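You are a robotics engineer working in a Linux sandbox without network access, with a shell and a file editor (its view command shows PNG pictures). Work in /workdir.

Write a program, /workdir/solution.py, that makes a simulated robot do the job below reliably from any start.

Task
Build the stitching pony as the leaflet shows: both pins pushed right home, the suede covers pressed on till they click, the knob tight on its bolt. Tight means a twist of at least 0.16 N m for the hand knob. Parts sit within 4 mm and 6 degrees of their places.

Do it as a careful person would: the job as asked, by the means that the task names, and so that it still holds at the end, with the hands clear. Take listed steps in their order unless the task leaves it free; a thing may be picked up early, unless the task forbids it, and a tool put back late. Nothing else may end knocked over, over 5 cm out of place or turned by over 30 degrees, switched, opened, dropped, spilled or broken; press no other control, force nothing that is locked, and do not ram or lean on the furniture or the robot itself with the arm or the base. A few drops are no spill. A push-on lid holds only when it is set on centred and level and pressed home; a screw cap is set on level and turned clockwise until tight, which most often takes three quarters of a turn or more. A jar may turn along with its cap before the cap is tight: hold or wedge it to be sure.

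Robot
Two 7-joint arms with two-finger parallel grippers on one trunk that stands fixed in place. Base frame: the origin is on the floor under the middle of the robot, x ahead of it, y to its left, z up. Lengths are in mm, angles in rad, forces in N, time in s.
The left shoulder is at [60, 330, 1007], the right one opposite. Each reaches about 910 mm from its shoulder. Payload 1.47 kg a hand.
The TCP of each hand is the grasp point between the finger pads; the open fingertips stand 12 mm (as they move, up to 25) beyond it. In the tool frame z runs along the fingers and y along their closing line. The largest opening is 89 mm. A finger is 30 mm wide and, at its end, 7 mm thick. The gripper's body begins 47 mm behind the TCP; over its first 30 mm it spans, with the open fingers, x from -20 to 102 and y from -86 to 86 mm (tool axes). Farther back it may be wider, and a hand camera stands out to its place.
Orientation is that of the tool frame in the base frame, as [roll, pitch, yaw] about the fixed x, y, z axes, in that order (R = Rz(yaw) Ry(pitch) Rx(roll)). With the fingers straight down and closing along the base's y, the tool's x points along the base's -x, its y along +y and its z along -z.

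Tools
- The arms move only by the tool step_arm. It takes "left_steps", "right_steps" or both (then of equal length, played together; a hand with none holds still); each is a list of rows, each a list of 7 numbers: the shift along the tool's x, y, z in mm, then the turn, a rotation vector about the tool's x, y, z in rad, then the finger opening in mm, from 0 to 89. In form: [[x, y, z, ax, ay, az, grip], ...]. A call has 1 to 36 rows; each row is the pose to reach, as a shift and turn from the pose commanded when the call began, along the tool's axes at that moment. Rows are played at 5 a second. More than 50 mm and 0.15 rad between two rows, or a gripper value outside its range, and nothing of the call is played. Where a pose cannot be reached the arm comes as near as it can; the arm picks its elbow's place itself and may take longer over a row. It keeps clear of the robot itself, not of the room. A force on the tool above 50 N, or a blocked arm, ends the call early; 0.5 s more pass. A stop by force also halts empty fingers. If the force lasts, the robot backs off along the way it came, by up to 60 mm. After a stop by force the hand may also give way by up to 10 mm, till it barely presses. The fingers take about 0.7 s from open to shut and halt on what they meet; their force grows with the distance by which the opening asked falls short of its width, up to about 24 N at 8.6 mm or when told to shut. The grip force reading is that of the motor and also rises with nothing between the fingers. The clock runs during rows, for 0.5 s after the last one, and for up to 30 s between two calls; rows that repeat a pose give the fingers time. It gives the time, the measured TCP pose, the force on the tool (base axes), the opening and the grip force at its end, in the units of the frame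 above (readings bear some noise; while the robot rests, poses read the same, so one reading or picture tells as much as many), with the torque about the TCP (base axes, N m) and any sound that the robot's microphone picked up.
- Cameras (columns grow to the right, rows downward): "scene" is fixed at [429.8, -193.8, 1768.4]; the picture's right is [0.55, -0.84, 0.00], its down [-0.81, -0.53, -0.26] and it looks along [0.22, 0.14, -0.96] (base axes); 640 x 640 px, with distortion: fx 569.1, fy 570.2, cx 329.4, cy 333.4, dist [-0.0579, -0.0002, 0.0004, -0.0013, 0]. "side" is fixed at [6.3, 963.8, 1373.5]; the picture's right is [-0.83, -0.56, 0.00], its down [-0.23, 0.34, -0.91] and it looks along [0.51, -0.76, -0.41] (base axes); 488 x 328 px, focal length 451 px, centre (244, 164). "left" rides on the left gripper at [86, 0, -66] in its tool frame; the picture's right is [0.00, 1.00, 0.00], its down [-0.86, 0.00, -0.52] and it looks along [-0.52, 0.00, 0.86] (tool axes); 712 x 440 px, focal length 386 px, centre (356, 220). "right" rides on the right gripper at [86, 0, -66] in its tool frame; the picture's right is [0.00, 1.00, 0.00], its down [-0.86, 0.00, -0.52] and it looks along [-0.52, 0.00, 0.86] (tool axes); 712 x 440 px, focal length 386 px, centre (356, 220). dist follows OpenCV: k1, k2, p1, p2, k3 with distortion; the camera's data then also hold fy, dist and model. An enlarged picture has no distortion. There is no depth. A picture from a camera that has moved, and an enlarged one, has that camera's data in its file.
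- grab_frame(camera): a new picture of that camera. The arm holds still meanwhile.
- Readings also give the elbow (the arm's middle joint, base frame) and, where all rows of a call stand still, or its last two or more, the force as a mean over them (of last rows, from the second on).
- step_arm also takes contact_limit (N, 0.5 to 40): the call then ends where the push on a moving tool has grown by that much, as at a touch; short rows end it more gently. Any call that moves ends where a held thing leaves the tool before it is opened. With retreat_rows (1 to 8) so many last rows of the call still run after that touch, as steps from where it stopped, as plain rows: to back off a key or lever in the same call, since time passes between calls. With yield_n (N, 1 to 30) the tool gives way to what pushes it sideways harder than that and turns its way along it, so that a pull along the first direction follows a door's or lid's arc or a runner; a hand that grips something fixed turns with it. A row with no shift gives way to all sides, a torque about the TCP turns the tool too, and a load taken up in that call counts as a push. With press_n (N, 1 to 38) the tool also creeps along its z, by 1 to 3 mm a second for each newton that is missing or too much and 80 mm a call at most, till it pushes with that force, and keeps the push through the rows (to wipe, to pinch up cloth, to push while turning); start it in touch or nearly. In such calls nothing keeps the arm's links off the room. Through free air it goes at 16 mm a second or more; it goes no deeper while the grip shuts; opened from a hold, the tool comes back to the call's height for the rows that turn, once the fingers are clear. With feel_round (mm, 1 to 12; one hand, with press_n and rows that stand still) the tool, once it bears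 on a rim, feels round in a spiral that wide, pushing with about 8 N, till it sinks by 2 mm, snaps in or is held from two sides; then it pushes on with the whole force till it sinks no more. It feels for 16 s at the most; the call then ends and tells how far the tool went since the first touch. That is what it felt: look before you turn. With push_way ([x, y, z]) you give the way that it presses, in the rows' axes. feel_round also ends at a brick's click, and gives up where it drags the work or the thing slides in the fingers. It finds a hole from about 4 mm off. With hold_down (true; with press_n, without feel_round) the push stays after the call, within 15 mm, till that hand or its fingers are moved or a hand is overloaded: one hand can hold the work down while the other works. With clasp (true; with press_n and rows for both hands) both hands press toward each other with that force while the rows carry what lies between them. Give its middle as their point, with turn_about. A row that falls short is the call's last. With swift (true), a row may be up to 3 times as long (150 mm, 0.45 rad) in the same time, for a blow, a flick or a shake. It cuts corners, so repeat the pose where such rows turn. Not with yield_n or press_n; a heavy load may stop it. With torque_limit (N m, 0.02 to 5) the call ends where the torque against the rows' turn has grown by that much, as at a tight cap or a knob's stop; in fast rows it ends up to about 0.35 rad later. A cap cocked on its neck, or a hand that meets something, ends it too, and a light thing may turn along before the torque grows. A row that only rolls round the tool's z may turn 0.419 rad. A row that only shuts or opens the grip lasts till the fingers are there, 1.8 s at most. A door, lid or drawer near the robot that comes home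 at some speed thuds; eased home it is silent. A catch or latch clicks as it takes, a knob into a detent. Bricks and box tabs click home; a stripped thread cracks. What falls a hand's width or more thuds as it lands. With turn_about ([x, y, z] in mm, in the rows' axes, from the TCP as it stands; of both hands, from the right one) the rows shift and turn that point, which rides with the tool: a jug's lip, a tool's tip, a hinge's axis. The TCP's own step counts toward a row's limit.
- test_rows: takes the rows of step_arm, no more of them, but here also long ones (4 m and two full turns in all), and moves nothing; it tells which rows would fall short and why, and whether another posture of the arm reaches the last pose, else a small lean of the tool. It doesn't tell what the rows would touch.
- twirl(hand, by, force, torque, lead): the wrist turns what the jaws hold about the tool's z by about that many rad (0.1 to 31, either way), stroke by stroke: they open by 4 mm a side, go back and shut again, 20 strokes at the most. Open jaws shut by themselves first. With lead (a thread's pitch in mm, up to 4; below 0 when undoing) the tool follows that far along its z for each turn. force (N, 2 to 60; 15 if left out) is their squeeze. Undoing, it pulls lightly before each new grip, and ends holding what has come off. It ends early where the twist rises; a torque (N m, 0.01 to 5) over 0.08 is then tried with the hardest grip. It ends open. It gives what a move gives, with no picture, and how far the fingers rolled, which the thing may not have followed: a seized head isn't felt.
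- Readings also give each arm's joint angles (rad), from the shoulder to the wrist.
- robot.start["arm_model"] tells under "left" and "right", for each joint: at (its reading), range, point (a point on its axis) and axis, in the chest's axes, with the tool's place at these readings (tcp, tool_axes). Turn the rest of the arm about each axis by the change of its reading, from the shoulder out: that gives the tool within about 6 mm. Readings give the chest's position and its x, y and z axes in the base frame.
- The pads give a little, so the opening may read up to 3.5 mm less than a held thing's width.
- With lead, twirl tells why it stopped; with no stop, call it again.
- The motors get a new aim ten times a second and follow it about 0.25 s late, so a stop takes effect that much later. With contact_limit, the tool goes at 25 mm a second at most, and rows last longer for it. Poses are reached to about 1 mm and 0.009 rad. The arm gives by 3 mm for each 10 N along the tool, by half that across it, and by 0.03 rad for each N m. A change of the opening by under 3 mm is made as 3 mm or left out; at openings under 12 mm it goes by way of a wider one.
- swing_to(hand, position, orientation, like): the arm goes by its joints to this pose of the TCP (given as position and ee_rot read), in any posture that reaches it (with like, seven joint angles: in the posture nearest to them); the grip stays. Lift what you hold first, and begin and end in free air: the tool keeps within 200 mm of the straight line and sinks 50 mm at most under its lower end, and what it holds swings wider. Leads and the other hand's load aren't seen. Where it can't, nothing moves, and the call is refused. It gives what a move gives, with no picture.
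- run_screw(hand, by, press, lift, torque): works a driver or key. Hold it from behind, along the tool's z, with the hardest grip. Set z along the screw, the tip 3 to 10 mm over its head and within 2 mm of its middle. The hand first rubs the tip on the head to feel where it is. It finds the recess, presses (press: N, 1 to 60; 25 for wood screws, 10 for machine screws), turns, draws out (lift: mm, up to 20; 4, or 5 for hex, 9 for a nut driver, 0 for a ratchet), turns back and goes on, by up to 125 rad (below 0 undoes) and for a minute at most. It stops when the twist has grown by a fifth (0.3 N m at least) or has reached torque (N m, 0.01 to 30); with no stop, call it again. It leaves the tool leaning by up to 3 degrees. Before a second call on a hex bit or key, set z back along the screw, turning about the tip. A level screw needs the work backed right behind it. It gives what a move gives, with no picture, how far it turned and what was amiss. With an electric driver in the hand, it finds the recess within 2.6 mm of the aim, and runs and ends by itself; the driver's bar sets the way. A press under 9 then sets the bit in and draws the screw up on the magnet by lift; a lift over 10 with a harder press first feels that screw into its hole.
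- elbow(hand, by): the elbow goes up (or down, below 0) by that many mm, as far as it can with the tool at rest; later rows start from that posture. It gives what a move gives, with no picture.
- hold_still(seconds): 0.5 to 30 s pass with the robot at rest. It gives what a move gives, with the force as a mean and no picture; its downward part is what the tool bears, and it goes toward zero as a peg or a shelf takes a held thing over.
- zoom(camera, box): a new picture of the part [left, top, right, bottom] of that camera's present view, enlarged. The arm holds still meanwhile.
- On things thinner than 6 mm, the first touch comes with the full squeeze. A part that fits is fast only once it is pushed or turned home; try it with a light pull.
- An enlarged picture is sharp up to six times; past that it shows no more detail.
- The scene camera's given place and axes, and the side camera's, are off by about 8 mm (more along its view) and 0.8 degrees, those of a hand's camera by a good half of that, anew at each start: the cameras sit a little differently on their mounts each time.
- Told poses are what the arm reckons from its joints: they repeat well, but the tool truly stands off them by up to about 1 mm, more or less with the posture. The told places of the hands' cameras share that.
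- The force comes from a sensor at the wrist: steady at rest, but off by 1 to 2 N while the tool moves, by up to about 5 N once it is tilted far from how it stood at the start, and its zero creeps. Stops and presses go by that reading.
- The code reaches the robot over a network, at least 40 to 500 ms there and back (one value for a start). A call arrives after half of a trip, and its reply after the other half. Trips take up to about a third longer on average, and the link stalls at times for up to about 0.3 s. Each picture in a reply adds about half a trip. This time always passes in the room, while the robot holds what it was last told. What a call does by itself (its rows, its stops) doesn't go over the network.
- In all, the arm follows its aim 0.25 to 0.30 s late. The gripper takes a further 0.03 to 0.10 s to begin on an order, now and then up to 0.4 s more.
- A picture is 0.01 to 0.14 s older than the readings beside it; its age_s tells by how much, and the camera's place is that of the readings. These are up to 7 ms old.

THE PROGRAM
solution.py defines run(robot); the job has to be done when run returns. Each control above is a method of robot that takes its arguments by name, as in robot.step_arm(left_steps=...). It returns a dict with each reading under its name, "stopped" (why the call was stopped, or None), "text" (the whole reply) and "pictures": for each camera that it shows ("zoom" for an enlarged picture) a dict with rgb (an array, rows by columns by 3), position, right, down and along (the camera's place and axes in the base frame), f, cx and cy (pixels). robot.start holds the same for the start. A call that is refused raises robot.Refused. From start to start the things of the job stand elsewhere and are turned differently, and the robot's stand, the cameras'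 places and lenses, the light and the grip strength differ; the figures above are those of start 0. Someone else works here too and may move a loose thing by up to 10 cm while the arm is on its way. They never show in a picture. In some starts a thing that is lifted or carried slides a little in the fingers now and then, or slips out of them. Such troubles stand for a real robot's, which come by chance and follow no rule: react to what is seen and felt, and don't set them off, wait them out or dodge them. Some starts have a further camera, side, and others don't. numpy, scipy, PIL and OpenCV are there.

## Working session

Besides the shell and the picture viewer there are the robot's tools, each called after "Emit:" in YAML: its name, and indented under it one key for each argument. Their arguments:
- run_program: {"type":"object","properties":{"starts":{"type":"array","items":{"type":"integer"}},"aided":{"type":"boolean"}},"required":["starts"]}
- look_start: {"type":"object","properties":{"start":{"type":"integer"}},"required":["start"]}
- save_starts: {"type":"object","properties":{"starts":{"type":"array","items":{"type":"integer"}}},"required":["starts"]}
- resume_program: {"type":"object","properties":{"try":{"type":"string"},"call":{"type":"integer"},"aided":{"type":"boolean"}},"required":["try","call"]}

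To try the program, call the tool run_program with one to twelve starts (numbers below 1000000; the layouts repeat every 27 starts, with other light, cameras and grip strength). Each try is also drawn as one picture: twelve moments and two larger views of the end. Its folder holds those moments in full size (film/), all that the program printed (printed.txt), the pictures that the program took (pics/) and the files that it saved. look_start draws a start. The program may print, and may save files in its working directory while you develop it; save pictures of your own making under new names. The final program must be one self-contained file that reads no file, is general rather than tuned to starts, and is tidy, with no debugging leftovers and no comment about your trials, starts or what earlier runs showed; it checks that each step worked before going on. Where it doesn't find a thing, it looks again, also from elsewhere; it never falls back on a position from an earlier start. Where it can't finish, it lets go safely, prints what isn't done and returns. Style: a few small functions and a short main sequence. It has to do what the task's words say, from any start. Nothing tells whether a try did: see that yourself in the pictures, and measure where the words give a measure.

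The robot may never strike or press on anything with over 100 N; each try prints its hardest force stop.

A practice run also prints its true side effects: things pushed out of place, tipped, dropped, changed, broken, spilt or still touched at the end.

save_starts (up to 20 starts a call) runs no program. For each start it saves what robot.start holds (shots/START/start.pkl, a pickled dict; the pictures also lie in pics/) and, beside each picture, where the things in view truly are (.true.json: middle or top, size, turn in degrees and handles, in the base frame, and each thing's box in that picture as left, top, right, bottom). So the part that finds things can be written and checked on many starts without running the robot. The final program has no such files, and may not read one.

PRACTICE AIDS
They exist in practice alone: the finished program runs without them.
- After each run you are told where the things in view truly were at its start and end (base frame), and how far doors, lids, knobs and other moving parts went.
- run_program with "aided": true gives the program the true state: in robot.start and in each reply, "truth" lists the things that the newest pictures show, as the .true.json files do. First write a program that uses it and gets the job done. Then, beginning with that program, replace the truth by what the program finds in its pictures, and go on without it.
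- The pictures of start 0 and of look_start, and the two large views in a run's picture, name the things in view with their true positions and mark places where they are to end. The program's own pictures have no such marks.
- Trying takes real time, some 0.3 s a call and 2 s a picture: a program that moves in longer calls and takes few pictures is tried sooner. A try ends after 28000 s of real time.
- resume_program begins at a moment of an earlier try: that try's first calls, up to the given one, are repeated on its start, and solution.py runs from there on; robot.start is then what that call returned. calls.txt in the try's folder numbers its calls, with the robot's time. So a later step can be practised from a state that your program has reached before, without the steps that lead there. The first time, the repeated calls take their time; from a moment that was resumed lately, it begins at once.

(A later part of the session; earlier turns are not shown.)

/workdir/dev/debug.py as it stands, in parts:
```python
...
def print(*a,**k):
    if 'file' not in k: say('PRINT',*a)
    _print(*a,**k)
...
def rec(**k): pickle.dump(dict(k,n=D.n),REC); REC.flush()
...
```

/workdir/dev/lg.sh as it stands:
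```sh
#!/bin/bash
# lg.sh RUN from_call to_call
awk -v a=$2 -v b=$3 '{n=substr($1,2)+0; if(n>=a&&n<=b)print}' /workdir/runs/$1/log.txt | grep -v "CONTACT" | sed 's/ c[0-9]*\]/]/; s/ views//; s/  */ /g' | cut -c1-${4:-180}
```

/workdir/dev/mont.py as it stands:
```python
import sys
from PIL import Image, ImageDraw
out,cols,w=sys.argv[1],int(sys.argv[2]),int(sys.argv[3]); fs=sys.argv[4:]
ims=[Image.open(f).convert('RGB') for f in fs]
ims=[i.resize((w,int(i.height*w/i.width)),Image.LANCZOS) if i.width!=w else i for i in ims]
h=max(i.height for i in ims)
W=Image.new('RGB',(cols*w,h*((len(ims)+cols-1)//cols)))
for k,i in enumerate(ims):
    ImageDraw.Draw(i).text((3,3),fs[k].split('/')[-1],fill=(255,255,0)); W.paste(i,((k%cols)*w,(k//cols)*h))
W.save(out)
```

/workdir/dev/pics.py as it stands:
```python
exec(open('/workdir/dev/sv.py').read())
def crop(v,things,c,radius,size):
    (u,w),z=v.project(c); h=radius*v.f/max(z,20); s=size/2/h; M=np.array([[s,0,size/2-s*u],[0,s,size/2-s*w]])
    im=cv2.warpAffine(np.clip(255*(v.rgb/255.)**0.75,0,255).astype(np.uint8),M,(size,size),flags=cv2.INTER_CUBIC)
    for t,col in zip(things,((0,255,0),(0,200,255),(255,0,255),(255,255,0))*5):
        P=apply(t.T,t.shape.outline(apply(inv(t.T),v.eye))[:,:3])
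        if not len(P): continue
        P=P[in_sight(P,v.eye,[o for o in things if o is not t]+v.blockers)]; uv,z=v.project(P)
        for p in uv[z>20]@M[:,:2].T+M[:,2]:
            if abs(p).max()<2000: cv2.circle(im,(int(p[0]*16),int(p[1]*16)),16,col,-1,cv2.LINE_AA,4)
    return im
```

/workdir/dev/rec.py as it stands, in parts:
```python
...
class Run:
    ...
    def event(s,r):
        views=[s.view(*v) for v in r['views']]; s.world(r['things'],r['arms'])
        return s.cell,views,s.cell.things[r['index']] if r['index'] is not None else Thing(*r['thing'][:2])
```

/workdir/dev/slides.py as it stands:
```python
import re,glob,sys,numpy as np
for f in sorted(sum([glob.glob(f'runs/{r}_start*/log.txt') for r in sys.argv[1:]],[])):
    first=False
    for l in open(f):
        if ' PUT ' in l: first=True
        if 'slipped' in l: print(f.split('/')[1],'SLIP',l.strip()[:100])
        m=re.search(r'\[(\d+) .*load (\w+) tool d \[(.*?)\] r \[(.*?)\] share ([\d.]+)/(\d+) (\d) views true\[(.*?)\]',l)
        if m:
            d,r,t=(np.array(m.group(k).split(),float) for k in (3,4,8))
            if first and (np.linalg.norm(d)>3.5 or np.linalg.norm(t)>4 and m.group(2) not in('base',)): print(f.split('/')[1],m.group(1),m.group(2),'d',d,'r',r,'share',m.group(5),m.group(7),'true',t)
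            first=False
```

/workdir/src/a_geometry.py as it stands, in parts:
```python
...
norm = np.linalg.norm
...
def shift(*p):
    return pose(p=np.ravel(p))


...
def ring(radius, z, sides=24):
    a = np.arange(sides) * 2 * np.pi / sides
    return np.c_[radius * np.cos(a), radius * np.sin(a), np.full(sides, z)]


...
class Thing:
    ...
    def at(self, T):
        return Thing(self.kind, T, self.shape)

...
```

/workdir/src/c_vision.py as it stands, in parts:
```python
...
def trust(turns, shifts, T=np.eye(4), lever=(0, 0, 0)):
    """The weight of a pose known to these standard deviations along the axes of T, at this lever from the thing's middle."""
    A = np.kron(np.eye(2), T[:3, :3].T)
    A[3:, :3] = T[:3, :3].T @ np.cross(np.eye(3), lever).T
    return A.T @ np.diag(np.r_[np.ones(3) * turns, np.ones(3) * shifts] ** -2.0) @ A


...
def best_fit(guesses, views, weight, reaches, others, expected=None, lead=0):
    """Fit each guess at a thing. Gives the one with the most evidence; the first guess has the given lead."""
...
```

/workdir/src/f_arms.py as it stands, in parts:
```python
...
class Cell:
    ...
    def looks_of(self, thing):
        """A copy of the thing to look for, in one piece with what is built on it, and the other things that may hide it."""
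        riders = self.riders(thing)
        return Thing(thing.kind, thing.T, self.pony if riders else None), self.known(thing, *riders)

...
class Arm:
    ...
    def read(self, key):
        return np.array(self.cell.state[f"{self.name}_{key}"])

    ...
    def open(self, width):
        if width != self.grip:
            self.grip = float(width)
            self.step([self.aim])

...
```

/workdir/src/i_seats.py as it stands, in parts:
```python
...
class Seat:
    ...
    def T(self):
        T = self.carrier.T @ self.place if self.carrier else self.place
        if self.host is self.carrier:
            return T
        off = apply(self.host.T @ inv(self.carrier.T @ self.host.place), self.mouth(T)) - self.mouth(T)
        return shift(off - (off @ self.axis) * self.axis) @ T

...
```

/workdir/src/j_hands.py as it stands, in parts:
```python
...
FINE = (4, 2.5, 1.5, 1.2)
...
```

```bash
cd /workdir
grep -E "leant|hardest press" runs/043_start*/log.txt runs/043_start*/printed.txt | cut -c1-220 | head; grep PRINT runs/043_start*/log.txt | grep -v built | cut -c10-150; python3 dev/slides.py 043 | cut -c1-150
```

```text
start357/log.txt:[535 906s c186] PRINT Starting this step afresh: the knob isn't where it was
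start357/log.txt:[653 1097s c223] PRINT Starting this step afresh: the knob isn't where it was
start421/log.txt:[141 253s c62] PRINT Starting this step afresh: the right hand got no good hold on the jaw
start449/log.txt:[249 412s c97] PRINT Starting this step afresh: the jaw doesn't go in
start461/log.txt:[457 714s c154] PRINT Starting this step afresh: the cover doesn't go in
start491/log.txt:[594 927s c201] PRINT Starting this step afresh: the knob isn't where it was
start491/log.txt:[644 1005s c212] PRINT Starting this step afresh: the knob isn't where it was
start491/log.txt:[688 1073s c224] PRINT Starting this step afresh: the right arm finds no free way
start522/log.txt:[795 1231s c270] PRINT Starting this step afresh: the reel slipped out of the right hand
start580/log.txt:[105 180s c72] PRINT Starting this step afresh: the spacer slipped out of the right hand
start580/log.txt:[695 1111s c246] PRINT Starting this step afresh: the right hand got no good hold on the knob
start580/log.txt:[876 1400s c280] PRINT Starting this step afresh: the post slipped out of the right hand
start580/log.txt:[932 1485s c297] PRINT Starting this step afresh: the post slipped out of the right hand
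043_start328 470 cover d [-1.9  0.1  3.2] r [-0.4  5.5  0.5] share 0.81 3 true [ 0.  -0.9  3.5]
043_start357 319 pin d [0.1 0.1 0.3] r [ 0.   0.1 -0.1] share 0.63 2 true [1.4 3.8 0.9]
043_start357 502 washer d [-0.3  0.6  1.3] r [-0.3  0.7 -0.9] share 0.71 3 true [0.  4.1 1.5]
043_start357 853 post d [-3.6  0.8 -2.1] r [-2.   1.7  0.7] share 0.78 2 true [ 1.1 -0.8  0.8]
043_start461 217 jaw d [ 3.2 -1.9  0.3] r [ 0.1 -1.7 -0.1] share 0.85 3 true [-1.8  0.2 -1.3]
043_start461 265 pin d [-4.8 -0.8  0.2] r [-0.  -1.1  0.8] share 0.74 2 true [1.5 0.7 0.5]
043_start461 314 pin d [ 2.7 -1.4 -4.4] r [0.2 1.5 1.1] share 0.77 3 true [-0.9 -0.4 -1. ]
043_start461 425 cover d [-3.5  0.   0.1] r [-0.1 -1.6  0. ] share 0.87 2 true [ 1.8 -4.9 -2.4]
043_start461 466 cover d [0.3 0.  0.1] r [ 0.  -1.9 -0. ] share 0.83 1 true [ 3.7 -2.9 -2.7]
043_start461 645 knob d [-3.5 -0.6  2.1] r [-0.8 -3.  -0.4] share 0.68 3 true [1.  0.2 0.3]
043_start461 861 reel d [ 3.7 -1.   0.7] r [-1.1  0.6 -0.3] share 0.70 1 true [0.8 0.5 0.9]
043_start522 374 cover d [-0.4 -0.1  4.3] r [-0.1 -3.2 -0.4] share 0.86 3 true [-0.6 -0.7  0.5]
043_start522 SLIP [795 1231s c270] PRINT Starting this step afresh: the reel slipped out of the right hand
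043_start580 SLIP [105 180s c72] PRINT Starting this step afresh: the spacer slipped out of the right hand
043_start580 342 pin d [0.5 0.1 3. ] r [ 0.   2.2 -0.1] share 0.63 3 true [ 0.6 -4.5  0.1]
043_start580 SLIP [876 1400s c280] PRINT Starting this step afresh: the post slipped out of the right hand
043_start580 SLIP [932 1485s c297] PRINT Starting this step afresh: the post slipped out of the right hand
```

```bash
cd /workdir; bash dev/lg.sh 043_start357 512 548 150; echo ...; bash dev/lg.sh 043_start357 632 668 150; echo; bash dev/lg.sh 043_start491 570 700 150 | grep -v screw
```

```text
[513 860s] recheck base d[0.1 0.1 0.3] r[ 0.3 0. -0.1] share 0.82/1523 3 true[-1. 3.8 0.3]
[513 860s] recheck bolt d[ 0.5 -0.7 -0.1] r[0.5 0. 0.1] share 0.74/87 3 true[-0.9 3.7 1.3]
[513 860s] load washer tool d [0.1 0. 0.1] r [-0. 0.1 -0. ] share 0.62/81 3 true[0.1 4.2 1.5]
[516 870s] push 6 short -0.1 side [0.8 0. 0.1] F [-0.7 -2.4 -1.2] w 27.2
[518 870s] recheck base d[0.3 0. 0.3] r[ 0.1 -0. -0.1] share 0.81/778 2 true[-0.7 3.8 0.6]
[518 870s] recheck bolt d[ 0.3 -0. -0.3] r[0.6 0. 0.6] share 0.86/83 2 true[-0.8 3.3 1.3]
[518 870s] load washer tool d [0.1 0. 0.1] r [-0. 0.1 -0. ] share 0.60/63 2 true[0.6 4. 0.8]
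[524 878s] recheck base d[-0.4 -0.5 0. ] r[ 0.1 0. -0.1] share 0.78/1107 2 true[-1.2 3.3 0.6]
[524 878s] recheck bolt d[-0.1 -0.1 -0.4] r[0.7 0. 0.1] share 0.86/88 2 true[-1.5 2.6 1.3]
[524 878s] recheck washer d[ 0. -0.5 -0.6] r[-0. -0. 0.1] share 0.88/73 2 true[-1.2 2.5 0.9]
[524 878s] rest washer short 1.2 fast False
[524 878s] checkpoint 524
[524 878s] INSTALL knob
[524 878s] LOCATE knob
[532 894s] find knob [ 588.8 -442.6 760.3] up [0.01, 0.03, 1.0] 0.63 2 true[ 0.8 5.4 -1.7]
[532 894s] grip knob right price 8.9 w 35.8 z [0.02, -0.03, -1.0] -> [-0.01, 1.0, 0.01] local [-0. 0. 34.1]
[535 906s] recheck knob d[0. 0. 0.] r[0. 0. 0.] share 0.15/166 1 true[ 0.8 5.4 -1.7]
[535 906s] width 48.4 F [-0.2 -0.3 -1.1]
[535 906s] PRINT Starting this step afresh: the knob isn't where it was
[535 906s] CLEAR_HANDS
[537 911s] LOCATE base
[541 918s] find base [ 558.9 -159.5 851.3] up [-0.01, 0.0, 1.0] 0.58 2 true[-0.1 0.5 82.3]
...
[633 1063s] recheck base d[-0.3 0.8 0.5] r[-0.1 0.3 -0.1] share 0.73/1543 3 true[2.1 0.8 1. ]
[633 1063s] recheck bolt d[ 0.7 -0.3 0.2] r[ 0.1 -0. 0.1] share 0.75/34 3 true[1.7 0.9 1.2]
[633 1063s] load knob tool d [-0. 0. 0.6] r [-0. 0.4 0. ] share 0.63/237 3 true[1.2 0.9 0.5]
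[634 1069s] screw 2.09 -> 2.09 Mz -0.021 F [-0.5 1.3 -4.8] w 36.0 at [ 561.9 -236.2 862.8] q7 -0.71 elbow [ 217. -568.8 1088. ]
[636 1073s] thread True idle [ 0. -0.1 -1.4] F [-0.9 0. -4.1]
[643 1079s] recheck base d[-2.9 -2. -2. ] r[-0.2 -0. 0.1] share 0.80/2309 3 true[-0.8 1.8 -1. ]
[643 1079s] recheck bolt d[ 1. -0.1 0.1] r[-0.1 -0. 0.9] share 0.84/42 3 true[-0.9 1.4 0.1]
[643 1079s] recheck knob d[ 0.2 1. -2.3] r[ 0.8 -0.2 0.3] share 0.79/289 3 true[-1.4 1.7 -1.3]
[643 1079s] rest knob short -2.0 fast True
[643 1079s] TIGHTEN knob knob
[643 1079s] STEADY bolt
[643 1079s] grip bolt left price 6.4 w 22 z [0.02, -0.87, -0.5] -> [0.02, -0.87, -0.5] local [ -0. 0.1 -29.7]
[645 1084s] recheck bolt d[0.3 0.1 0.8] r[ 0.8 0. -0.3] share 0.82/31 1 true[-0.6 1.5 0.9]
[648 1089s] width 22.0 F [-0.9 1.1 0.2]
[649 1090s] grip knob right price 15.1 w 35.8 z [-0.01, 1.0, 0.0] -> [-0.01, 1.0, 0.0] local [ 0. 0. 27.1]
[653 1097s] recheck knob d[0. 0. 0.] r[0. 0. 0.] share 0.36/146 1 true[-1.6 1.7 1.1]
[653 1097s] width 48.8 F [ 0.1 -0.1 -1. ]
[653 1097s] PRINT Starting this step afresh: the knob isn't where it was
[653 1097s] CLEAR_HANDS
[661 1112s] LOCATE base
[666 1119s] find base [ 558.5 -163. 850.9] up [-0.0, 0.0, 1.0] 0.62 2 true[-0.5 -0. 81.9]
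[666 1119s] LOCATE knob

[570 889s] recheck base d[0.2 0.2 0.2] r[ 0.4 -0.4 0.2] share 0.79/1349 3 true[0.9 0.2 0.1]
[570 889s] recheck bolt d[0.6 1.5 0.1] r[ 0.2 -0. 0. ] share 0.82/93 3 true[0.4 0.8 1.2]
[570 889s] load knob tool d [-0.1 0. 0.1] r [0. 0.2 0. ] share 0.66/284 3 true[ 0.6 -0.1 -0.3]
[572 895s] push 6 short -2.9 side [ 1.4 -0.1 -0.2] F [-1.1 -5.4 -0.3] w 36.0
[575 895s] recheck base d[ 0. -0.6 -0.5] r[-1.1 0.4 -0.3] share 0.82/1267 3 true[ 1. -0.5 -0.4]
[575 895s] recheck bolt d[0.7 1.9 0.9] r[-0.1 0. 0.1] share 0.79/71 3 true[ 0.1 -0.6 0.5]
[575 895s] load knob tool d [-0. 0. 0.1] r [0. 0.3 0. ] share 0.69/284 3 true[ 0.9 -1.2 -0.3]
[578 905s] thread True idle [-1.5 -1. 0.8] F [-1.2 -0.2 -2. ]
[585 911s] recheck base d[-1.7 -0.9 1.5] r[ 0.3 -0.4 0.2] share 0.85/2012 3 true[-0.7 -0.4 1.1]
[585 911s] recheck bolt d[-0.3 0.8 0. ] r[ 0.2 -0. -0.6] share 0.70/72 3 true[-1.3 -0.1 2.1]
[585 911s] recheck knob d[ 2.7 1. -1.7] r[0.5 0.4 0.6] share 0.74/324 3 true[-0.7 -0.3 1.1]
[585 911s] rest knob short -2.5 fast True
[585 911s] TIGHTEN knob knob
[585 911s] STEADY bolt
[585 911s] grip bolt left price 6.0 w 22 z [-0.05, -0.86, -0.51] -> [-0.05, -0.86, -0.51] local [ -0. 0.1 -29.7]
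[587 915s] recheck bolt d[ 0.2 0. -0.3] r[-0.3 0. -0.2] share 0.77/29 1 true[-1. -0.1 1.9]
[590 920s] width 22.1 F [ 0.1 0.1 -0.4]
[591 920s] grip knob right price 13.3 w 35.8 z [0.05, 1.0, 0.0] -> [0.05, 1.0, 0.0] local [ 0. -0. 27.1]
[594 927s] recheck knob d[0. 0. 0.] r[0. 0. 0.] share 0.35/138 1 true[-3.4 0.8 2.8]
[594 927s] width 48.7 F [-1.4 -0.8 1. ]
[594 927s] PRINT Starting this step afresh: the knob isn't where it was
[594 927s] CLEAR_HANDS
[602 942s] LOCATE base
[608 948s] find base [ 553.2 -104.6 851.2] up [-0.0, 0.0, 1.0] 0.79 2 true[-0.8 -1.6 82.2]
[608 948s] LOCATE knob
[619 966s] find knob [ 552.6 -162.2 864.1] up [-0.11, -0.99, -0.02] 0.70 4 true[-0.4 -1.2 1.1]
[624 974s] find knob [ 552.5 -161.7 864.4] up [0.07, -1.0, -0.01] 0.70 2 true[-0.5 -0.7 1.4]
[624 974s] INSTALL knob
[633 988s] recheck knob d[ 1.2 -0.7 1.1] r[0.2 0. 0.2] share 0.63/307 2 true[-2.2 -1.3 3.4]
[633 988s] TIGHTEN knob knob
[633 988s] STEADY bolt
[633 988s] grip bolt left price 5.9 w 22 z [-0.05, -0.86, -0.5] -> [-0.05, -0.86, -0.5] local [ -0. 0.1 -29.7]
[635 991s] recheck bolt d[0.2 0.1 0.1] r[ 0. -0. -0.2] share 0.77/29 1 true[-1.9 -0.9 1.6]
[638 996s] width 22.1 F [-0.1 0.4 0. ]
[639 996s] grip knob right price 13.3 w 35.8 z [0.05, 1.0, 0.0] -> [0.05, 1.0, 0.0] local [ 0. -0. 27.1]
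[644 1005s] recheck knob d[0. 0. 0.] r[0. 0. 0.] share 0.31/138 1 true[-3.5 0.7 2.3]
[644 1005s] width 48.7 F [-1.5 -0.5 1. ]
[644 1005s] PRINT Starting this step afresh: the knob isn't where it was
[644 1005s] CLEAR_HANDS
[651 1018s] LOCATE base
[657 1026s] find base [ 553.5 -105.2 850.3] up [-0.01, 0.0, 1.0] 0.76 2 true[-0.5 -2.2 81.3]
[657 1026s] LOCATE knob
[668 1043s] find knob [ 552.8 -162.7 864.1] up [-0.03, -1.0, -0.03] 0.71 4 true[-0.2 -0.7 1.1]
[673 1051s] find knob [ 552.7 -161.8 863.8] up [0.05, -1.0, -0.06] 0.68 2 true[-0.3 0.2 0.8]
[673 1051s] INSTALL knob
[682 1064s] recheck knob d[ 1.5 -0.4 0.3] r[-0.1 -0. -0. ] share 0.61/311 2 true[-1.6 -0.1 1.6]
[682 1064s] TIGHTEN knob knob
[682 1064s] STEADY bolt
[682 1064s] grip bolt left price 5.9 w 22 z [-0.06, -0.86, -0.51] -> [-0.06, -0.86, -0.51] local [ -0. 0.1 -29.7]
[684 1067s] recheck bolt d[-0. 0. 0.3] r[ 0.3 -0. 0. ] share 0.79/35 1 true[-1.7 -1.5 1. ]
[687 1072s] width 22.1 F [ 0. 0.8 -0.4]
[688 1073s] grip knob right price 12.8 w 35.8 z [0.05, 1.0, 0.01] -> [0.05, 1.0, 0.01] local [-0. 0. 27.1]
[688 1073s] width 48.7 F [-0.7 -0.1 1.8]
[688 1073s] PRINT Starting this step afresh: the right arm finds no free way
[688 1073s] CLEAR_HANDS
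[694 1088s] LOCATE base
[700 1094s] find base [ 553.4 -104.8 850.4] up [-0.01, 0.0, 1.0] 0.75 2 true[-0.6 -1.8 81.4]
[700 1094s] INSTALL knob
```

```bash
cd /workdir; ls runs/043_start491/*re_knob* runs/043_start357/*knob* | tr '\n' ' '; python3 dev/mont.py /tmp/m.jpg 2 900 runs/043_start491/d0594_re_knob.jpg runs/043_start491/d0644_re_knob.jpg runs/043_start357/d0653_re_knob.jpg runs/043_start357/d0535_re_knob.jpg
```

```text
runs/043_start357/d0532_find_knob.jpg runs/043_start357/d0535_re_knob.jpg runs/043_start357/d0581_find_knob.jpg runs/043_start357/d0588_find_knob.jpg runs/043_start357/d0593_find_knob.jpg runs/043_start357/d0595_re_knob.jpg runs/043_start357/d0600_load_knob.jpg runs/043_start357/d0614_load_knob.jpg runs/043_start357/d0627_load_knob.jpg runs/043_start357/d0633_load_knob.jpg runs/043_start357/d0643_re_knob.jpg runs/043_start357/d0653_re_knob.jpg runs/043_start357/d0677_find_knob.jpg runs/043_start357/d0682_find_knob.jpg runs/043_start357/d0689_re_knob.jpg runs/043_start357/d0701_re_knob.jpg runs/043_start357/d0779_re_knob.jpg runs/043_start491/d0520_re_knob.jpg runs/043_start491/d0585_re_knob.jpg runs/043_start491/d0594_re_knob.jpg runs/043_start491/d0633_re_knob.jpg runs/043_start491/d0644_re_knob.jpg runs/043_start491/d0682_re_knob.jpg runs/043_start491/d0710_re_knob.jpg runs/043_start491/d0723_re_knob.jpg runs/043_start491/d0800_re_knob.jpg 
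```

View /tmp/m.jpg

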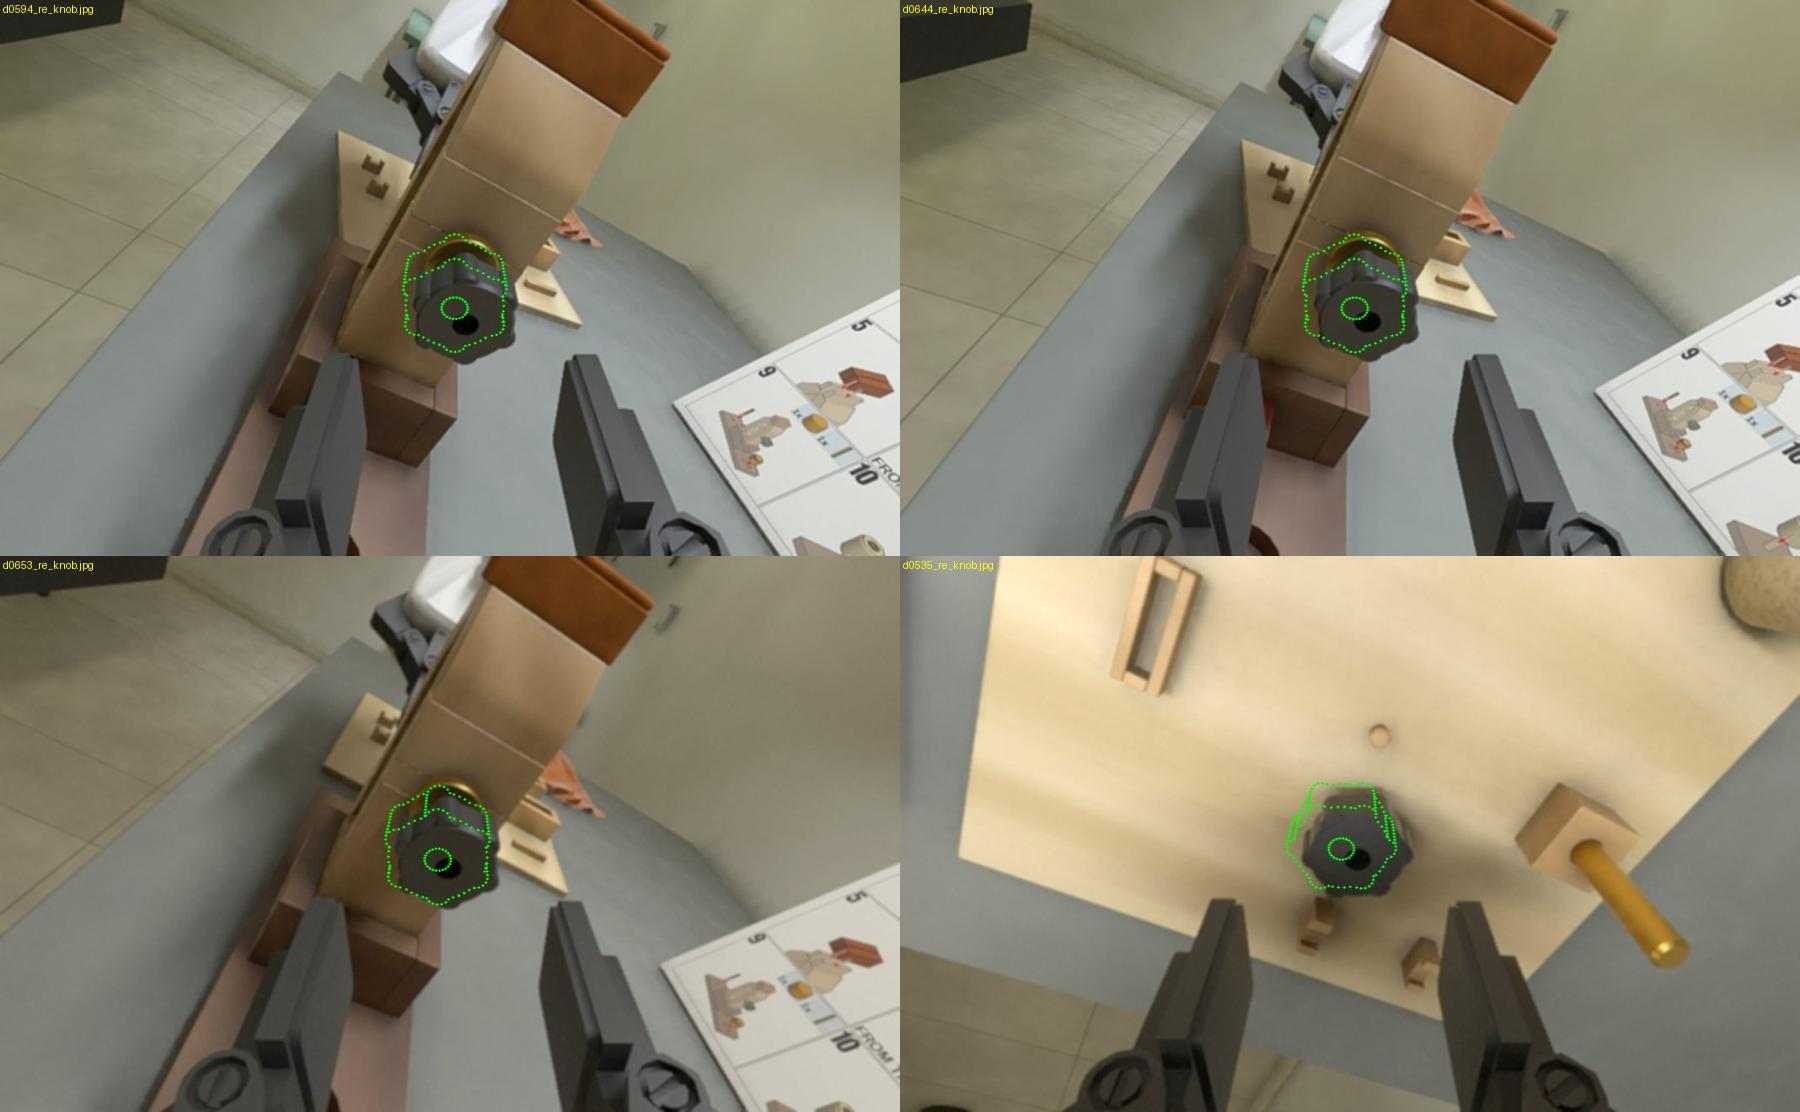

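```bash
cd /workdir; grep -E " find " runs/043_start357/log.txt | sed 's/ c[0-9]*\]/]/; s/ up \[[^]]*\]//; s/  */ /g' | cut -c1-100 | sed -n '5,7p;20,60p'
cat > /tmp/h4.py <<'EOF'
exec(open('/workdir/dev/rec.py').read())
import sys
np.set_printoptions(precision=1,suppress=True,linewidth=200)
def tru(truth,t):
    c=[np.array(x['centre']) for x in truth if NAMES.get(x['name'])==t.kind]
    if not c: return np.full(3,np.nan)
    m=t.middle; return m-min(c,key=lambda p:norm(p-m))
for run in sys.argv[1:]:
    R=Run(run); n=0
    for r in R.recs:
        if r['what']=='recheck' and len(r['views'])==1 and (not r['poses']) and np.allclose(r['weight'],trust(0.02,1)):
            cell,views,thing=R.event(r); n+=1
            copy,others=cell.looks_of(thing)
            a=best_fit([copy.at(copy.T)],views,r['weight'],FINE,others)
            b=best_fit([copy.at(shift(w)@copy.T) for w in ring(4.5,0,6)@views[0].T[:3,:3].T],views,r['weight'],FINE,others)
            if b.evidence>a.evidence+6:
                ta,tb=thing.at(a.thing.T),thing.at(b.thing.T)
                print(run[:3],run[9:],r['n'],thing.kind,f'{a.share:.2f} {norm(tru(r["truth"],ta)):.1f} -> {b.share:.2f} {norm(tru(r["truth"],tb)):.1f} gain {b.evidence-a.evidence:.0f} moved {norm(ta.middle-tb.middle):.1f}',flush=True)
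EOF
export OMP_NUM_THREADS=1 OPENBLAS_NUM_THREADS=1; python3 /tmp/h4.py $(ls runs | grep -E "^043_") > /tmp/o1.txt & python3 /tmp/h4.py $(ls runs | grep -E "^042_") > /tmp/o2.txt; wait; cat /tmp/o1.txt /tmp/o2.txt | head -70
```

```text
[34 45s] find base [ 677.8 -161.7 768.8] 0.88 16 views true[-0.2 0.3 -0.2]
[34 45s] find parts board [ 635.6 -440.3 754.7] 0.81 8 views true[ 0.6 -0.3 0.7]
[34 45s] find jaw board [634.9 140.7 758.1] 0.71 8 views true[-0.1 0.7 0.1]
[34 45s] find pin [597.8 271.7 752.7] 0.87 15 views true[-0.2 -0.3 0.7]
[34 45s] find bolt [539.4 149.9 763.9] 0.80 15 views true[-0.6 0.9 -1.1]
[61 117s] find base [ 679.9 -162.3 768.3] 0.71 2 views true[ 1.9 -0.3 -0.7]
[82 150s] find base [ 560.1 -157.9 769.8] 0.72 2 views true[1.1 1.1 0.8]
[87 159s] find spacer [ 797.4 -333.2 769. ] 0.63 2 views true[-0.6 3.8 1. ]
[137 234s] find jaw [556. 239.2 762.4] 0.85 2 views true[-1. -0.8 0.4]
[180 312s] find jaw [719.8 113.1 844.9] 0.86 2 views true[-0.2 0.1 0.9]
[230 388s] find pin [597.6 271.5 752.7] 0.89 2 views true[-0.4 -0.5 0.7]
[302 502s] find pin [ 540.2 -479.2 765.4] 0.68 2 views true[0.2 3.8 0.4]
[352 596s] find cover [715.7 1.2 748.8] 0.82 2 views true[-0.3 0.2 1.8]
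[394 664s] find cover [568.9 28.3 757.3] 0.87 2 views true[-0.1 0.3 1.3]
[435 726s] find bolt [539.6 149.3 766.2] 0.88 2 views true[-0.4 0.3 1.2]
[484 813s] find washer [ 622.7 -364.3 765.9] 0.83 2 views true[2.7 0.7 2.9]
[532 894s] find knob [ 588.8 -442.6 760.3] 0.63 2 views true[ 0.8 5.4 -1.7]
[541 918s] find base [ 558.9 -159.5 851.3] 0.58 2 views true[-0.1 0.5 82.3]
[553 940s] find base [ 559.5 -158.7 852.3] 0.61 4 views true[ 0.5 1.3 83.3]
[557 947s] find base [ 559.2 -159.8 852. ] 0.59 2 views true[ 0.2 0.2 83. ]
[567 952s] find base [ 557.5 -160. 851.9] 0.77 8 views true[-1.5 0. 82.9]
[572 963s] find base [ 559.3 -160.4 850.7] 0.79 2 views true[ 0.3 -0.4 81.7]
[581 978s] find knob [ 590.2 -447.4 763. ] 0.66 4 views true[2.2 0.6 1. ]
[588 989s] find knob [ 589.5 -445.2 759.8] 0.67 2 views true[ 1.5 2.8 -2.2]
[593 1000s] find knob [ 587.5 -444.9 761.4] 0.63 2 views true[-0.5 3.1 -0.6]
[666 1119s] find base [ 558.5 -163. 850.9] 0.62 2 views true[-0.5 -0. 81.9]
[677 1137s] find knob [ 562.6 -220.7 863.3] 0.67 4 views true[0.6 0.3 0.3]
[682 1146s] find knob [ 562.1 -221.9 865.6] 0.68 2 views true[ 0.1 -0.9 2.6]
[788 1324s] find wax [ 711.2 -400.2 762.7] 0.64 2 views true[0.2 0.8 0.7]
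[835 1395s] find post [ 621.5 -519.5 782.8] 0.80 2 views true[ 0.5 0.5 -1.2]
[876 1468s] find reel [ 721.4 -518.6 773.2] 0.64 2 views true[0.4 1.4 1.2]
043 357 358 cover 0.58 2.2 -> 0.82 3.0 gain 43 moved 3.3
043 357 535 knob 0.19 5.1 -> 0.70 0.2 gain 85 moved 5.0
043 357 653 knob 0.38 2.5 -> 0.71 2.4 gain 46 moved 4.5
043 357 701 knob 0.65 2.9 -> 0.70 3.1 gain 8 moved 2.2
043 357 839 post 0.32 2.1 -> 0.80 4.8 gain 45 moved 4.1
043 357 880 reel 0.63 3.2 -> 0.70 4.4 gain 15 moved 1.3
043 449 768 knob 0.46 3.9 -> 0.74 1.8 gain 39 moved 4.3
043 461 203 jaw 0.72 1.5 -> 0.84 0.3 gain 31 moved 1.7
043 461 270 base 0.88 3.2 -> 0.94 3.5 gain 19 moved 0.4
043 461 298 pin 0.45 5.8 -> 0.69 6.3 gain 31 moved 3.3
043 461 319 base 0.85 1.8 -> 0.86 1.9 gain 9 moved 0.6
043 461 350 cover 0.63 2.7 -> 0.82 1.9 gain 26 moved 4.4
043 461 411 cover 0.67 2.7 -> 0.83 2.3 gain 24 moved 2.3
043 461 525 bolt 0.33 2.9 -> 0.84 3.5 gain 65 moved 3.1
043 461 545 base 0.53 1.0 -> 0.88 2.1 gain 135 moved 2.8
043 461 591 bolt 0.34 2.0 -> 0.53 4.4 gain 6 moved 4.1
043 461 650 bolt 0.38 0.4 -> 0.53 4.7 gain 6 moved 4.3
043 461 682 knob 0.69 1.6 -> 0.75 1.9 gain 8 moved 1.9
043 461 853 reel 0.43 5.0 -> 0.72 1.9 gain 55 moved 3.5
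043 491 337 cover 0.84 0.8 -> 0.88 1.8 gain 19 moved 1.1
043 491 466 washer 0.64 1.6 -> 0.87 2.1 gain 21 moved 1.4
043 491 594 knob 0.34 4.6 -> 0.78 2.4 gain 64 moved 5.7
043 491 644 knob 0.32 4.4 -> 0.73 2.1 gain 59 moved 5.7
043 491 723 knob 0.35 2.1 -> 0.78 1.8 gain 63 moved 3.5
043 491 901 reel 0.59 1.9 -> 0.69 3.0 gain 23 moved 2.3
043 580 694 knob 0.52 2.0 -> 0.78 1.3 gain 41 moved 2.8
043 580 723 knob 0.66 0.9 -> 0.73 1.2 gain 11 moved 1.7
042 141 125 base 0.34 25.5 -> 0.36 23.2 gain 8 moved 4.4
042 176 587 knob 0.69 1.7 -> 0.77 2.1 gain 11 moved 1.7
042 232 761 knob 0.55 3.2 -> 0.67 1.7 gain 17 moved 4.9
042 260 391 cover 0.63 6.5 -> 0.81 1.5 gain 27 moved 5.5
042 260 502 base 0.86 2.1 -> 0.88 2.4 gain 8 moved 0.4
042 260 665 base 0.84 1.4 -> 0.86 2.1 gain 9 moved 0.8
042 260 881 base 0.84 1.9 -> 0.86 2.4 gain 8 moved 0.6
042 260 1048 knob 0.39 3.3 -> 0.73 2.2 gain 47 moved 4.2
042 288 183 jaw 0.61 1.6 -> 0.74 2.1 gain 32 moved 0.9
042 82 131 base 0.90 1.2 -> 0.89 1.2 gain 12 moved 0.1
042 82 404 cover 0.70 0.6 -> 0.80 1.9 gain 14 moved 2.0
```

```bash
cd /workdir; cat dev/bundle.py; for s in 357 461 328; do echo == $s; grep -E " find " runs/043_start$s/log.txt | sed 's/ c[0-9]*\]/]/; s/ up \[[^]]*\]//; s/  */ /g' | cut -c1-100 | sed -n '1,8p'; done; grep -E " find " runs/043_start461/log.txt | sed 's/ c[0-9]*\]/]/; s/ up \[[^]]*\]//; s/  */ /g' | cut -c1-100 | sed -n '22,60p'
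```

```text
import sys
exec(open('/workdir/dev/rec.py').read())
np.set_printoptions(precision=2,suppress=True,linewidth=200)
def normal(thing,views,others,reach,cams):
    """normal equations over [thing, per-view lens]"""
    n=6+6*len(views); H=np.zeros((n,n)); g=np.zeros(n)
    for k,view in enumerate(views):
        if found:=match_edges(view,thing,reach,others):
            points,across,offsets,sure,size=found; R=view.told[:3,:3]
            J=np.zeros((len(points),n)); J[:,:6]=np.c_[np.cross(points-thing.middle,across),across]
            J[:,6+6*k:12+6*k]=-np.c_[np.cross(points-view.eye,across)@R,across@R]
            w=0.1*sure/(0.2**2+size**2)/(1+(offsets/(0.4*reach))**2)**2
            H+=J.T*w@J; g+=J.T*w@offsets
    return H,g
def bundle(run,upto=10**9):
    R=Run(run); L={'left':R.ck['arms'][0][0],'right':R.ck['arms'][1][0],'scene':R.ck['scene'][0]}; L0=dict(L); names=list(L)
    ev=[r for r in R.recs if r['what'] in('find','recheck') and 1<len(r['views'])<=3 and r['n']>R.ck['n'] and r['n']<upto and (r['what']=='find' and r['share']>0.7 or r['what']=='recheck' and r['thing'][0]=='base')]
    seen=set(); evs=[]
    for r in ev:
        key=tuple(np.round(R.pics[v[0]]['pic']['position'][j]/10) for v in r['views'] for j in range(3))
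        if key not in seen: seen.add(key); evs.append(r)
    data=[]
    for r in evs:
        cell,views,t=R.event(r)
        if t.kind=='base': t=cell.base
        c,o=cell.looks_of(t); o=[x.at(x.T) for x in o if not(x.kind==t.kind and norm(x.middle-t.middle)<25)]
        for v in views: v.lens=Thing('own lens',L[v.cam],v.lens.shape); v.levels=v.levels[:2]+[None,None]; v.rgb=None
        data.append((c,views,o,LEVEL if t.kind=='base' else LOOSE))
    for it in range(4):
        H=block_diag(*[MOUNT]*3); g=np.zeros(18)
        for c,views,o,w in data:
            for v in views: v.lens.T=L[v.cam]
            D=trust(0.001,0.6)
            fit({c:w,**{v.lens:D for v in views}},views,(3,2,1.2),o)
            h,b=normal(c,views,o,1.2,None); n=len(b)
            # variables: thing, per-view lens (local), global lenses
            A=np.zeros((n+18,n+18)); r_=np.zeros(n+18); A[:n,:n]=h; r_[:n]=b; A[:6,:6]+=w
            for k,v in enumerate(views):
                s=slice(6+6*k,12+6*k); j=names.index(v.cam); G=slice(n+6*j,n+6*j+6)
                d=moved(v.lens,v.lens.at(L[v.cam])); Dk=D*(100 if v.cam=='scene' else 1)
                A[s,s]+=Dk; A[G,G]+=Dk; A[s,G]-=Dk; A[G,s]-=Dk; r_[s]-=D@d; r_[G]+=D@d
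            K=np.linalg.solve(A[:n,:n],A[:n,n:]); H+=A[n:,n:]-A[n:,:n]@K; g+=r_[n:]-K.T@r_[:n]
        st=np.linalg.solve(H,g)
        for j,k in enumerate(names): L[k]=shift(st[6*j+3:6*j+6])@turn(st[6*j:6*j+3],L[k][:3,3])@L[k]
    out=[]
    for k,a in zip(names,R.cell.arms):
        p=inv(a.mount)[:3,3]; e=a.mount[:3,:3]@(apply(L0[k],p)-apply(L[k],p))
        out.append(f"{k} tcp err {e} rot {np.degrees(rotvec(L0[k]@inv(L[k])))}")
    print(run,len(data),' | '.join(out),flush=True)
    return L
if __name__=='__main__':
    for run in sys.argv[1:]: pickle.dump(bundle(run),open(f'/tmp/L_{run}.pkl','wb'))
== 357
[3 7s] find board [ 645.4 -452.2 744.4] 0.78 1 views
[3 7s] find board [651.6 124.4 744.5] 0.55 1 views
[3 7s] find base [ 688.8 -176. 768.9] 0.89 1 views true[ 10.8 -14. -0.1]
[3 7s] find leaflet [1054.1 -221.2 874. ] 0.67 1 views
[34 45s] find base [ 677.8 -161.7 768.8] 0.88 16 views true[-0.2 0.3 -0.2]
[34 45s] find parts board [ 635.6 -440.3 754.7] 0.81 8 views true[ 0.6 -0.3 0.7]
[34 45s] find jaw board [634.9 140.7 758.1] 0.71 8 views true[-0.1 0.7 0.1]
[34 45s] find leaflet [1042.2 -203.6 874.9] 0.71 16 views
== 461
[3 7s] find board [ 581.9 -378.4 744.4] 0.83 1 views
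[3 7s] find board [547.7 195.4 744.5] 0.80 1 views
[3 7s] find base [ 607.9 -103.6 769. ] 0.91 1 views true[-5.1 10.4 -0. ]
[3 7s] find leaflet [ 977.6 -128.8 874. ] 0.52 1 views
[32 42s] find base [ 613. -113.7 768.9] 0.87 16 views true[ 0. 0.3 -0.1]
[32 42s] find parts board [ 586.9 -390.4 754.6] 0.78 8 views true[ 1.9 -0.4 0.6]
[32 42s] find jaw board [551.1 185.3 757.7] 0.69 8 views true[-1.9 0.3 -0.3]
[32 42s] find leaflet [ 977.7 -138.1 875.4] 0.67 16 views
== 328
[4 8s] find board [ 500.2 -229.9 744.4] 0.97 1 views
[4 8s] find board [535.7 334.5 744.5] 0.82 1 views
[4 8s] find base [559.1 69.4 769. ] 0.89 1 views true[-5.9 9.4 -0. ]
[4 8s] find leaflet [907.6 81.4 874. ] 0.79 1 views
[33 45s] find base [565.5 60.8 769.9] 0.89 16 views true[0.5 0.8 0.9]
[33 45s] find parts board [ 504.9 -237.3 754.4] 0.78 8 views true[-0.1 0.7 0.4]
[33 45s] find jaw board [543.5 323.9 759.1] 0.63 8 views true[ 1.5 -0.1 1.1]
[33 45s] find leaflet [905.3 71.6 874.9] 0.66 16 views
[57 111s] find base [ 577.4 -118.2 768.8] 0.88 2 views true[ 0.4 -0.2 -0.2]
[83 155s] find base [509.3 -99.9 768.7] 0.79 2 views true[ 0.3 1.1 -0.3]
[88 163s] find spacer [ 723.8 -246.8 769.5] 0.79 2 views true[ 2.8 -0.8 1.5]
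[124 221s] find jaw [646.5 234.4 842.8] 0.83 2 views true[ 0.5 -0.6 -1.2]
[200 326s] find jaw [508.4 152.6 844.4] 0.87 2 views true[-3.6 0.6 0.4]
[250 402s] find pin [ 491.7 -434.8 765.3] 0.80 2 views true[ 1.7 -1.8 0.3]
[295 477s] find pin [535.5 234.5 759.4] 0.73 2 views true[ 0.5 -1.5 -5.6]
[346 561s] find cover [739.4 7.4 747.2] 0.93 2 views true[ 0.4 -2.6 0.2]
[404 641s] find cover [537.4 100.2 759.1] 0.83 2 views true[-2.6 -0.8 -1.9]
[479 749s] find base [ 508.9 -102.3 849.9] 0.82 2 views true[-0.1 -1.3 80.9]
[485 757s] find cover [ 659.1 -200.7 752.3] 0.81 2 views true[1.1 0.3 0.3]
[522 826s] find bolt [459.9 205.6 762.5] 0.79 2 views true[ 0.9 -1.4 -2.5]
[571 920s] find washer [ 572.4 -315.7 764.6] 0.88 2 views true[ 1.4 -0.7 1.6]
[623 1000s] find knob [ 554.9 -398.9 764.8] 0.80 2 views true[ 0.9 -1.9 2.8]
[769 1233s] find wax [ 655.4 -388.8 763.9] 0.71 2 views true[ 1.4 -1.8 1.9]
[814 1303s] find post [ 571. -471.1 782.6] 0.81 2 views true[ 0. -1.1 -1.4]
[849 1362s] find reel [ 672.8 -474.1 775.7] 0.68 2 views true[ 0.8 -4.1 3.7]
```

```bash
cd /workdir; export OMP_NUM_THREADS=1 OPENBLAS_NUM_THREADS=1; (python3 dev/bundle.py 043_start357 043_start328 043_start449 043_start393 043_start551 > /tmp/o1.txt 2>&1 &  python3 dev/bundle.py 043_start461 043_start491 043_start580 043_start421 043_start522 > /tmp/o2.txt 2>&1; wait); cat /tmp/o1.txt /tmp/o2.txt; sed -n 1,200p src/d_find.py | grep -n "def \|SURE"
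```

```text
043_start357 63 left tcp err [-0.09  0.09  0.65] rot [0.01 0.16 0.13] | right tcp err [-1.    1.43  0.71] rot [ 0.19 -0.04  0.18]
043_start328 71 left tcp err [-0.21 -0.24 -0.6 ] rot [-0.01 -0.02  0.1 ] | right tcp err [ 0.02  0.18 -0.12] rot [-0.17  0.08  0.06]
043_start449 72 left tcp err [ 0.32 -0.46  0.29] rot [-0.01  0.02 -0.02] | right tcp err [-0.04  0.51  0.08] rot [ 0.05 -0.04  0.04]
043_start393 54 left tcp err [ 0.14 -0.89  0.18] rot [-0.04  0.19 -0.08] | right tcp err [0.68 0.12 0.46] rot [-0.1   0.04  0.11]
043_start551 64 left tcp err [0.37 0.86 0.52] rot [-0.05 -0.19 -0.  ] | right tcp err [0.1  0.27 0.23] rot [-0.01 -0.06 -0.01]
043_start461 66 left tcp err [ 1.42 -2.69 -0.13] rot [-0.16  0.3  -0.22] | right tcp err [-0.57 -0.73 -0.14] rot [ 0.07  0.2  -0.06]
043_start491 57 left tcp err [0.17 0.4  0.81] rot [-0.08  0.01 -0.17] | right tcp err [-0.87  0.35  0.06] rot [ 0.16 -0.08  0.04]
043_start580 0 left tcp err [0. 0. 0.] rot [0. 0. 0.] | right tcp err [0. 0. 0.] rot [0. 0. 0.]
043_start421 64 left tcp err [ 0.23 -0.22  0.08] rot [-0.05 -0.05 -0.01] | right tcp err [ 0.27 -0.39  0.24] rot [-0.04  0.    0.04]
043_start522 64 left tcp err [0.08 0.72 0.41] rot [ 0.02 -0.09  0.14] | right tcp err [ 0.05 -0.08  0.07] rot [-0.05 -0.02  0.03]
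21:def tint(rgb):
26:def set_grey(views):
38:def colour_map(view, kind):
52:def grain(image):
60:def sketches(kind):
73:def unexplained(view, known):
88:    def __init__(self, kind, views, known, near):
96:    def focus(self, blur):
105:    def likeness(self, poses):
123:    def best(self, poses, count, apart):
138:    def spots(self, area, count, random):
150:def lowest(shape, poses):
154:def rest_poses(kind):
158:def guesses(kind, spots, random):
170:def jiggled(kind, poses, by, random):
183:def candidates(kind, views, area, known, random):
197:def lookalikes(thing):
```

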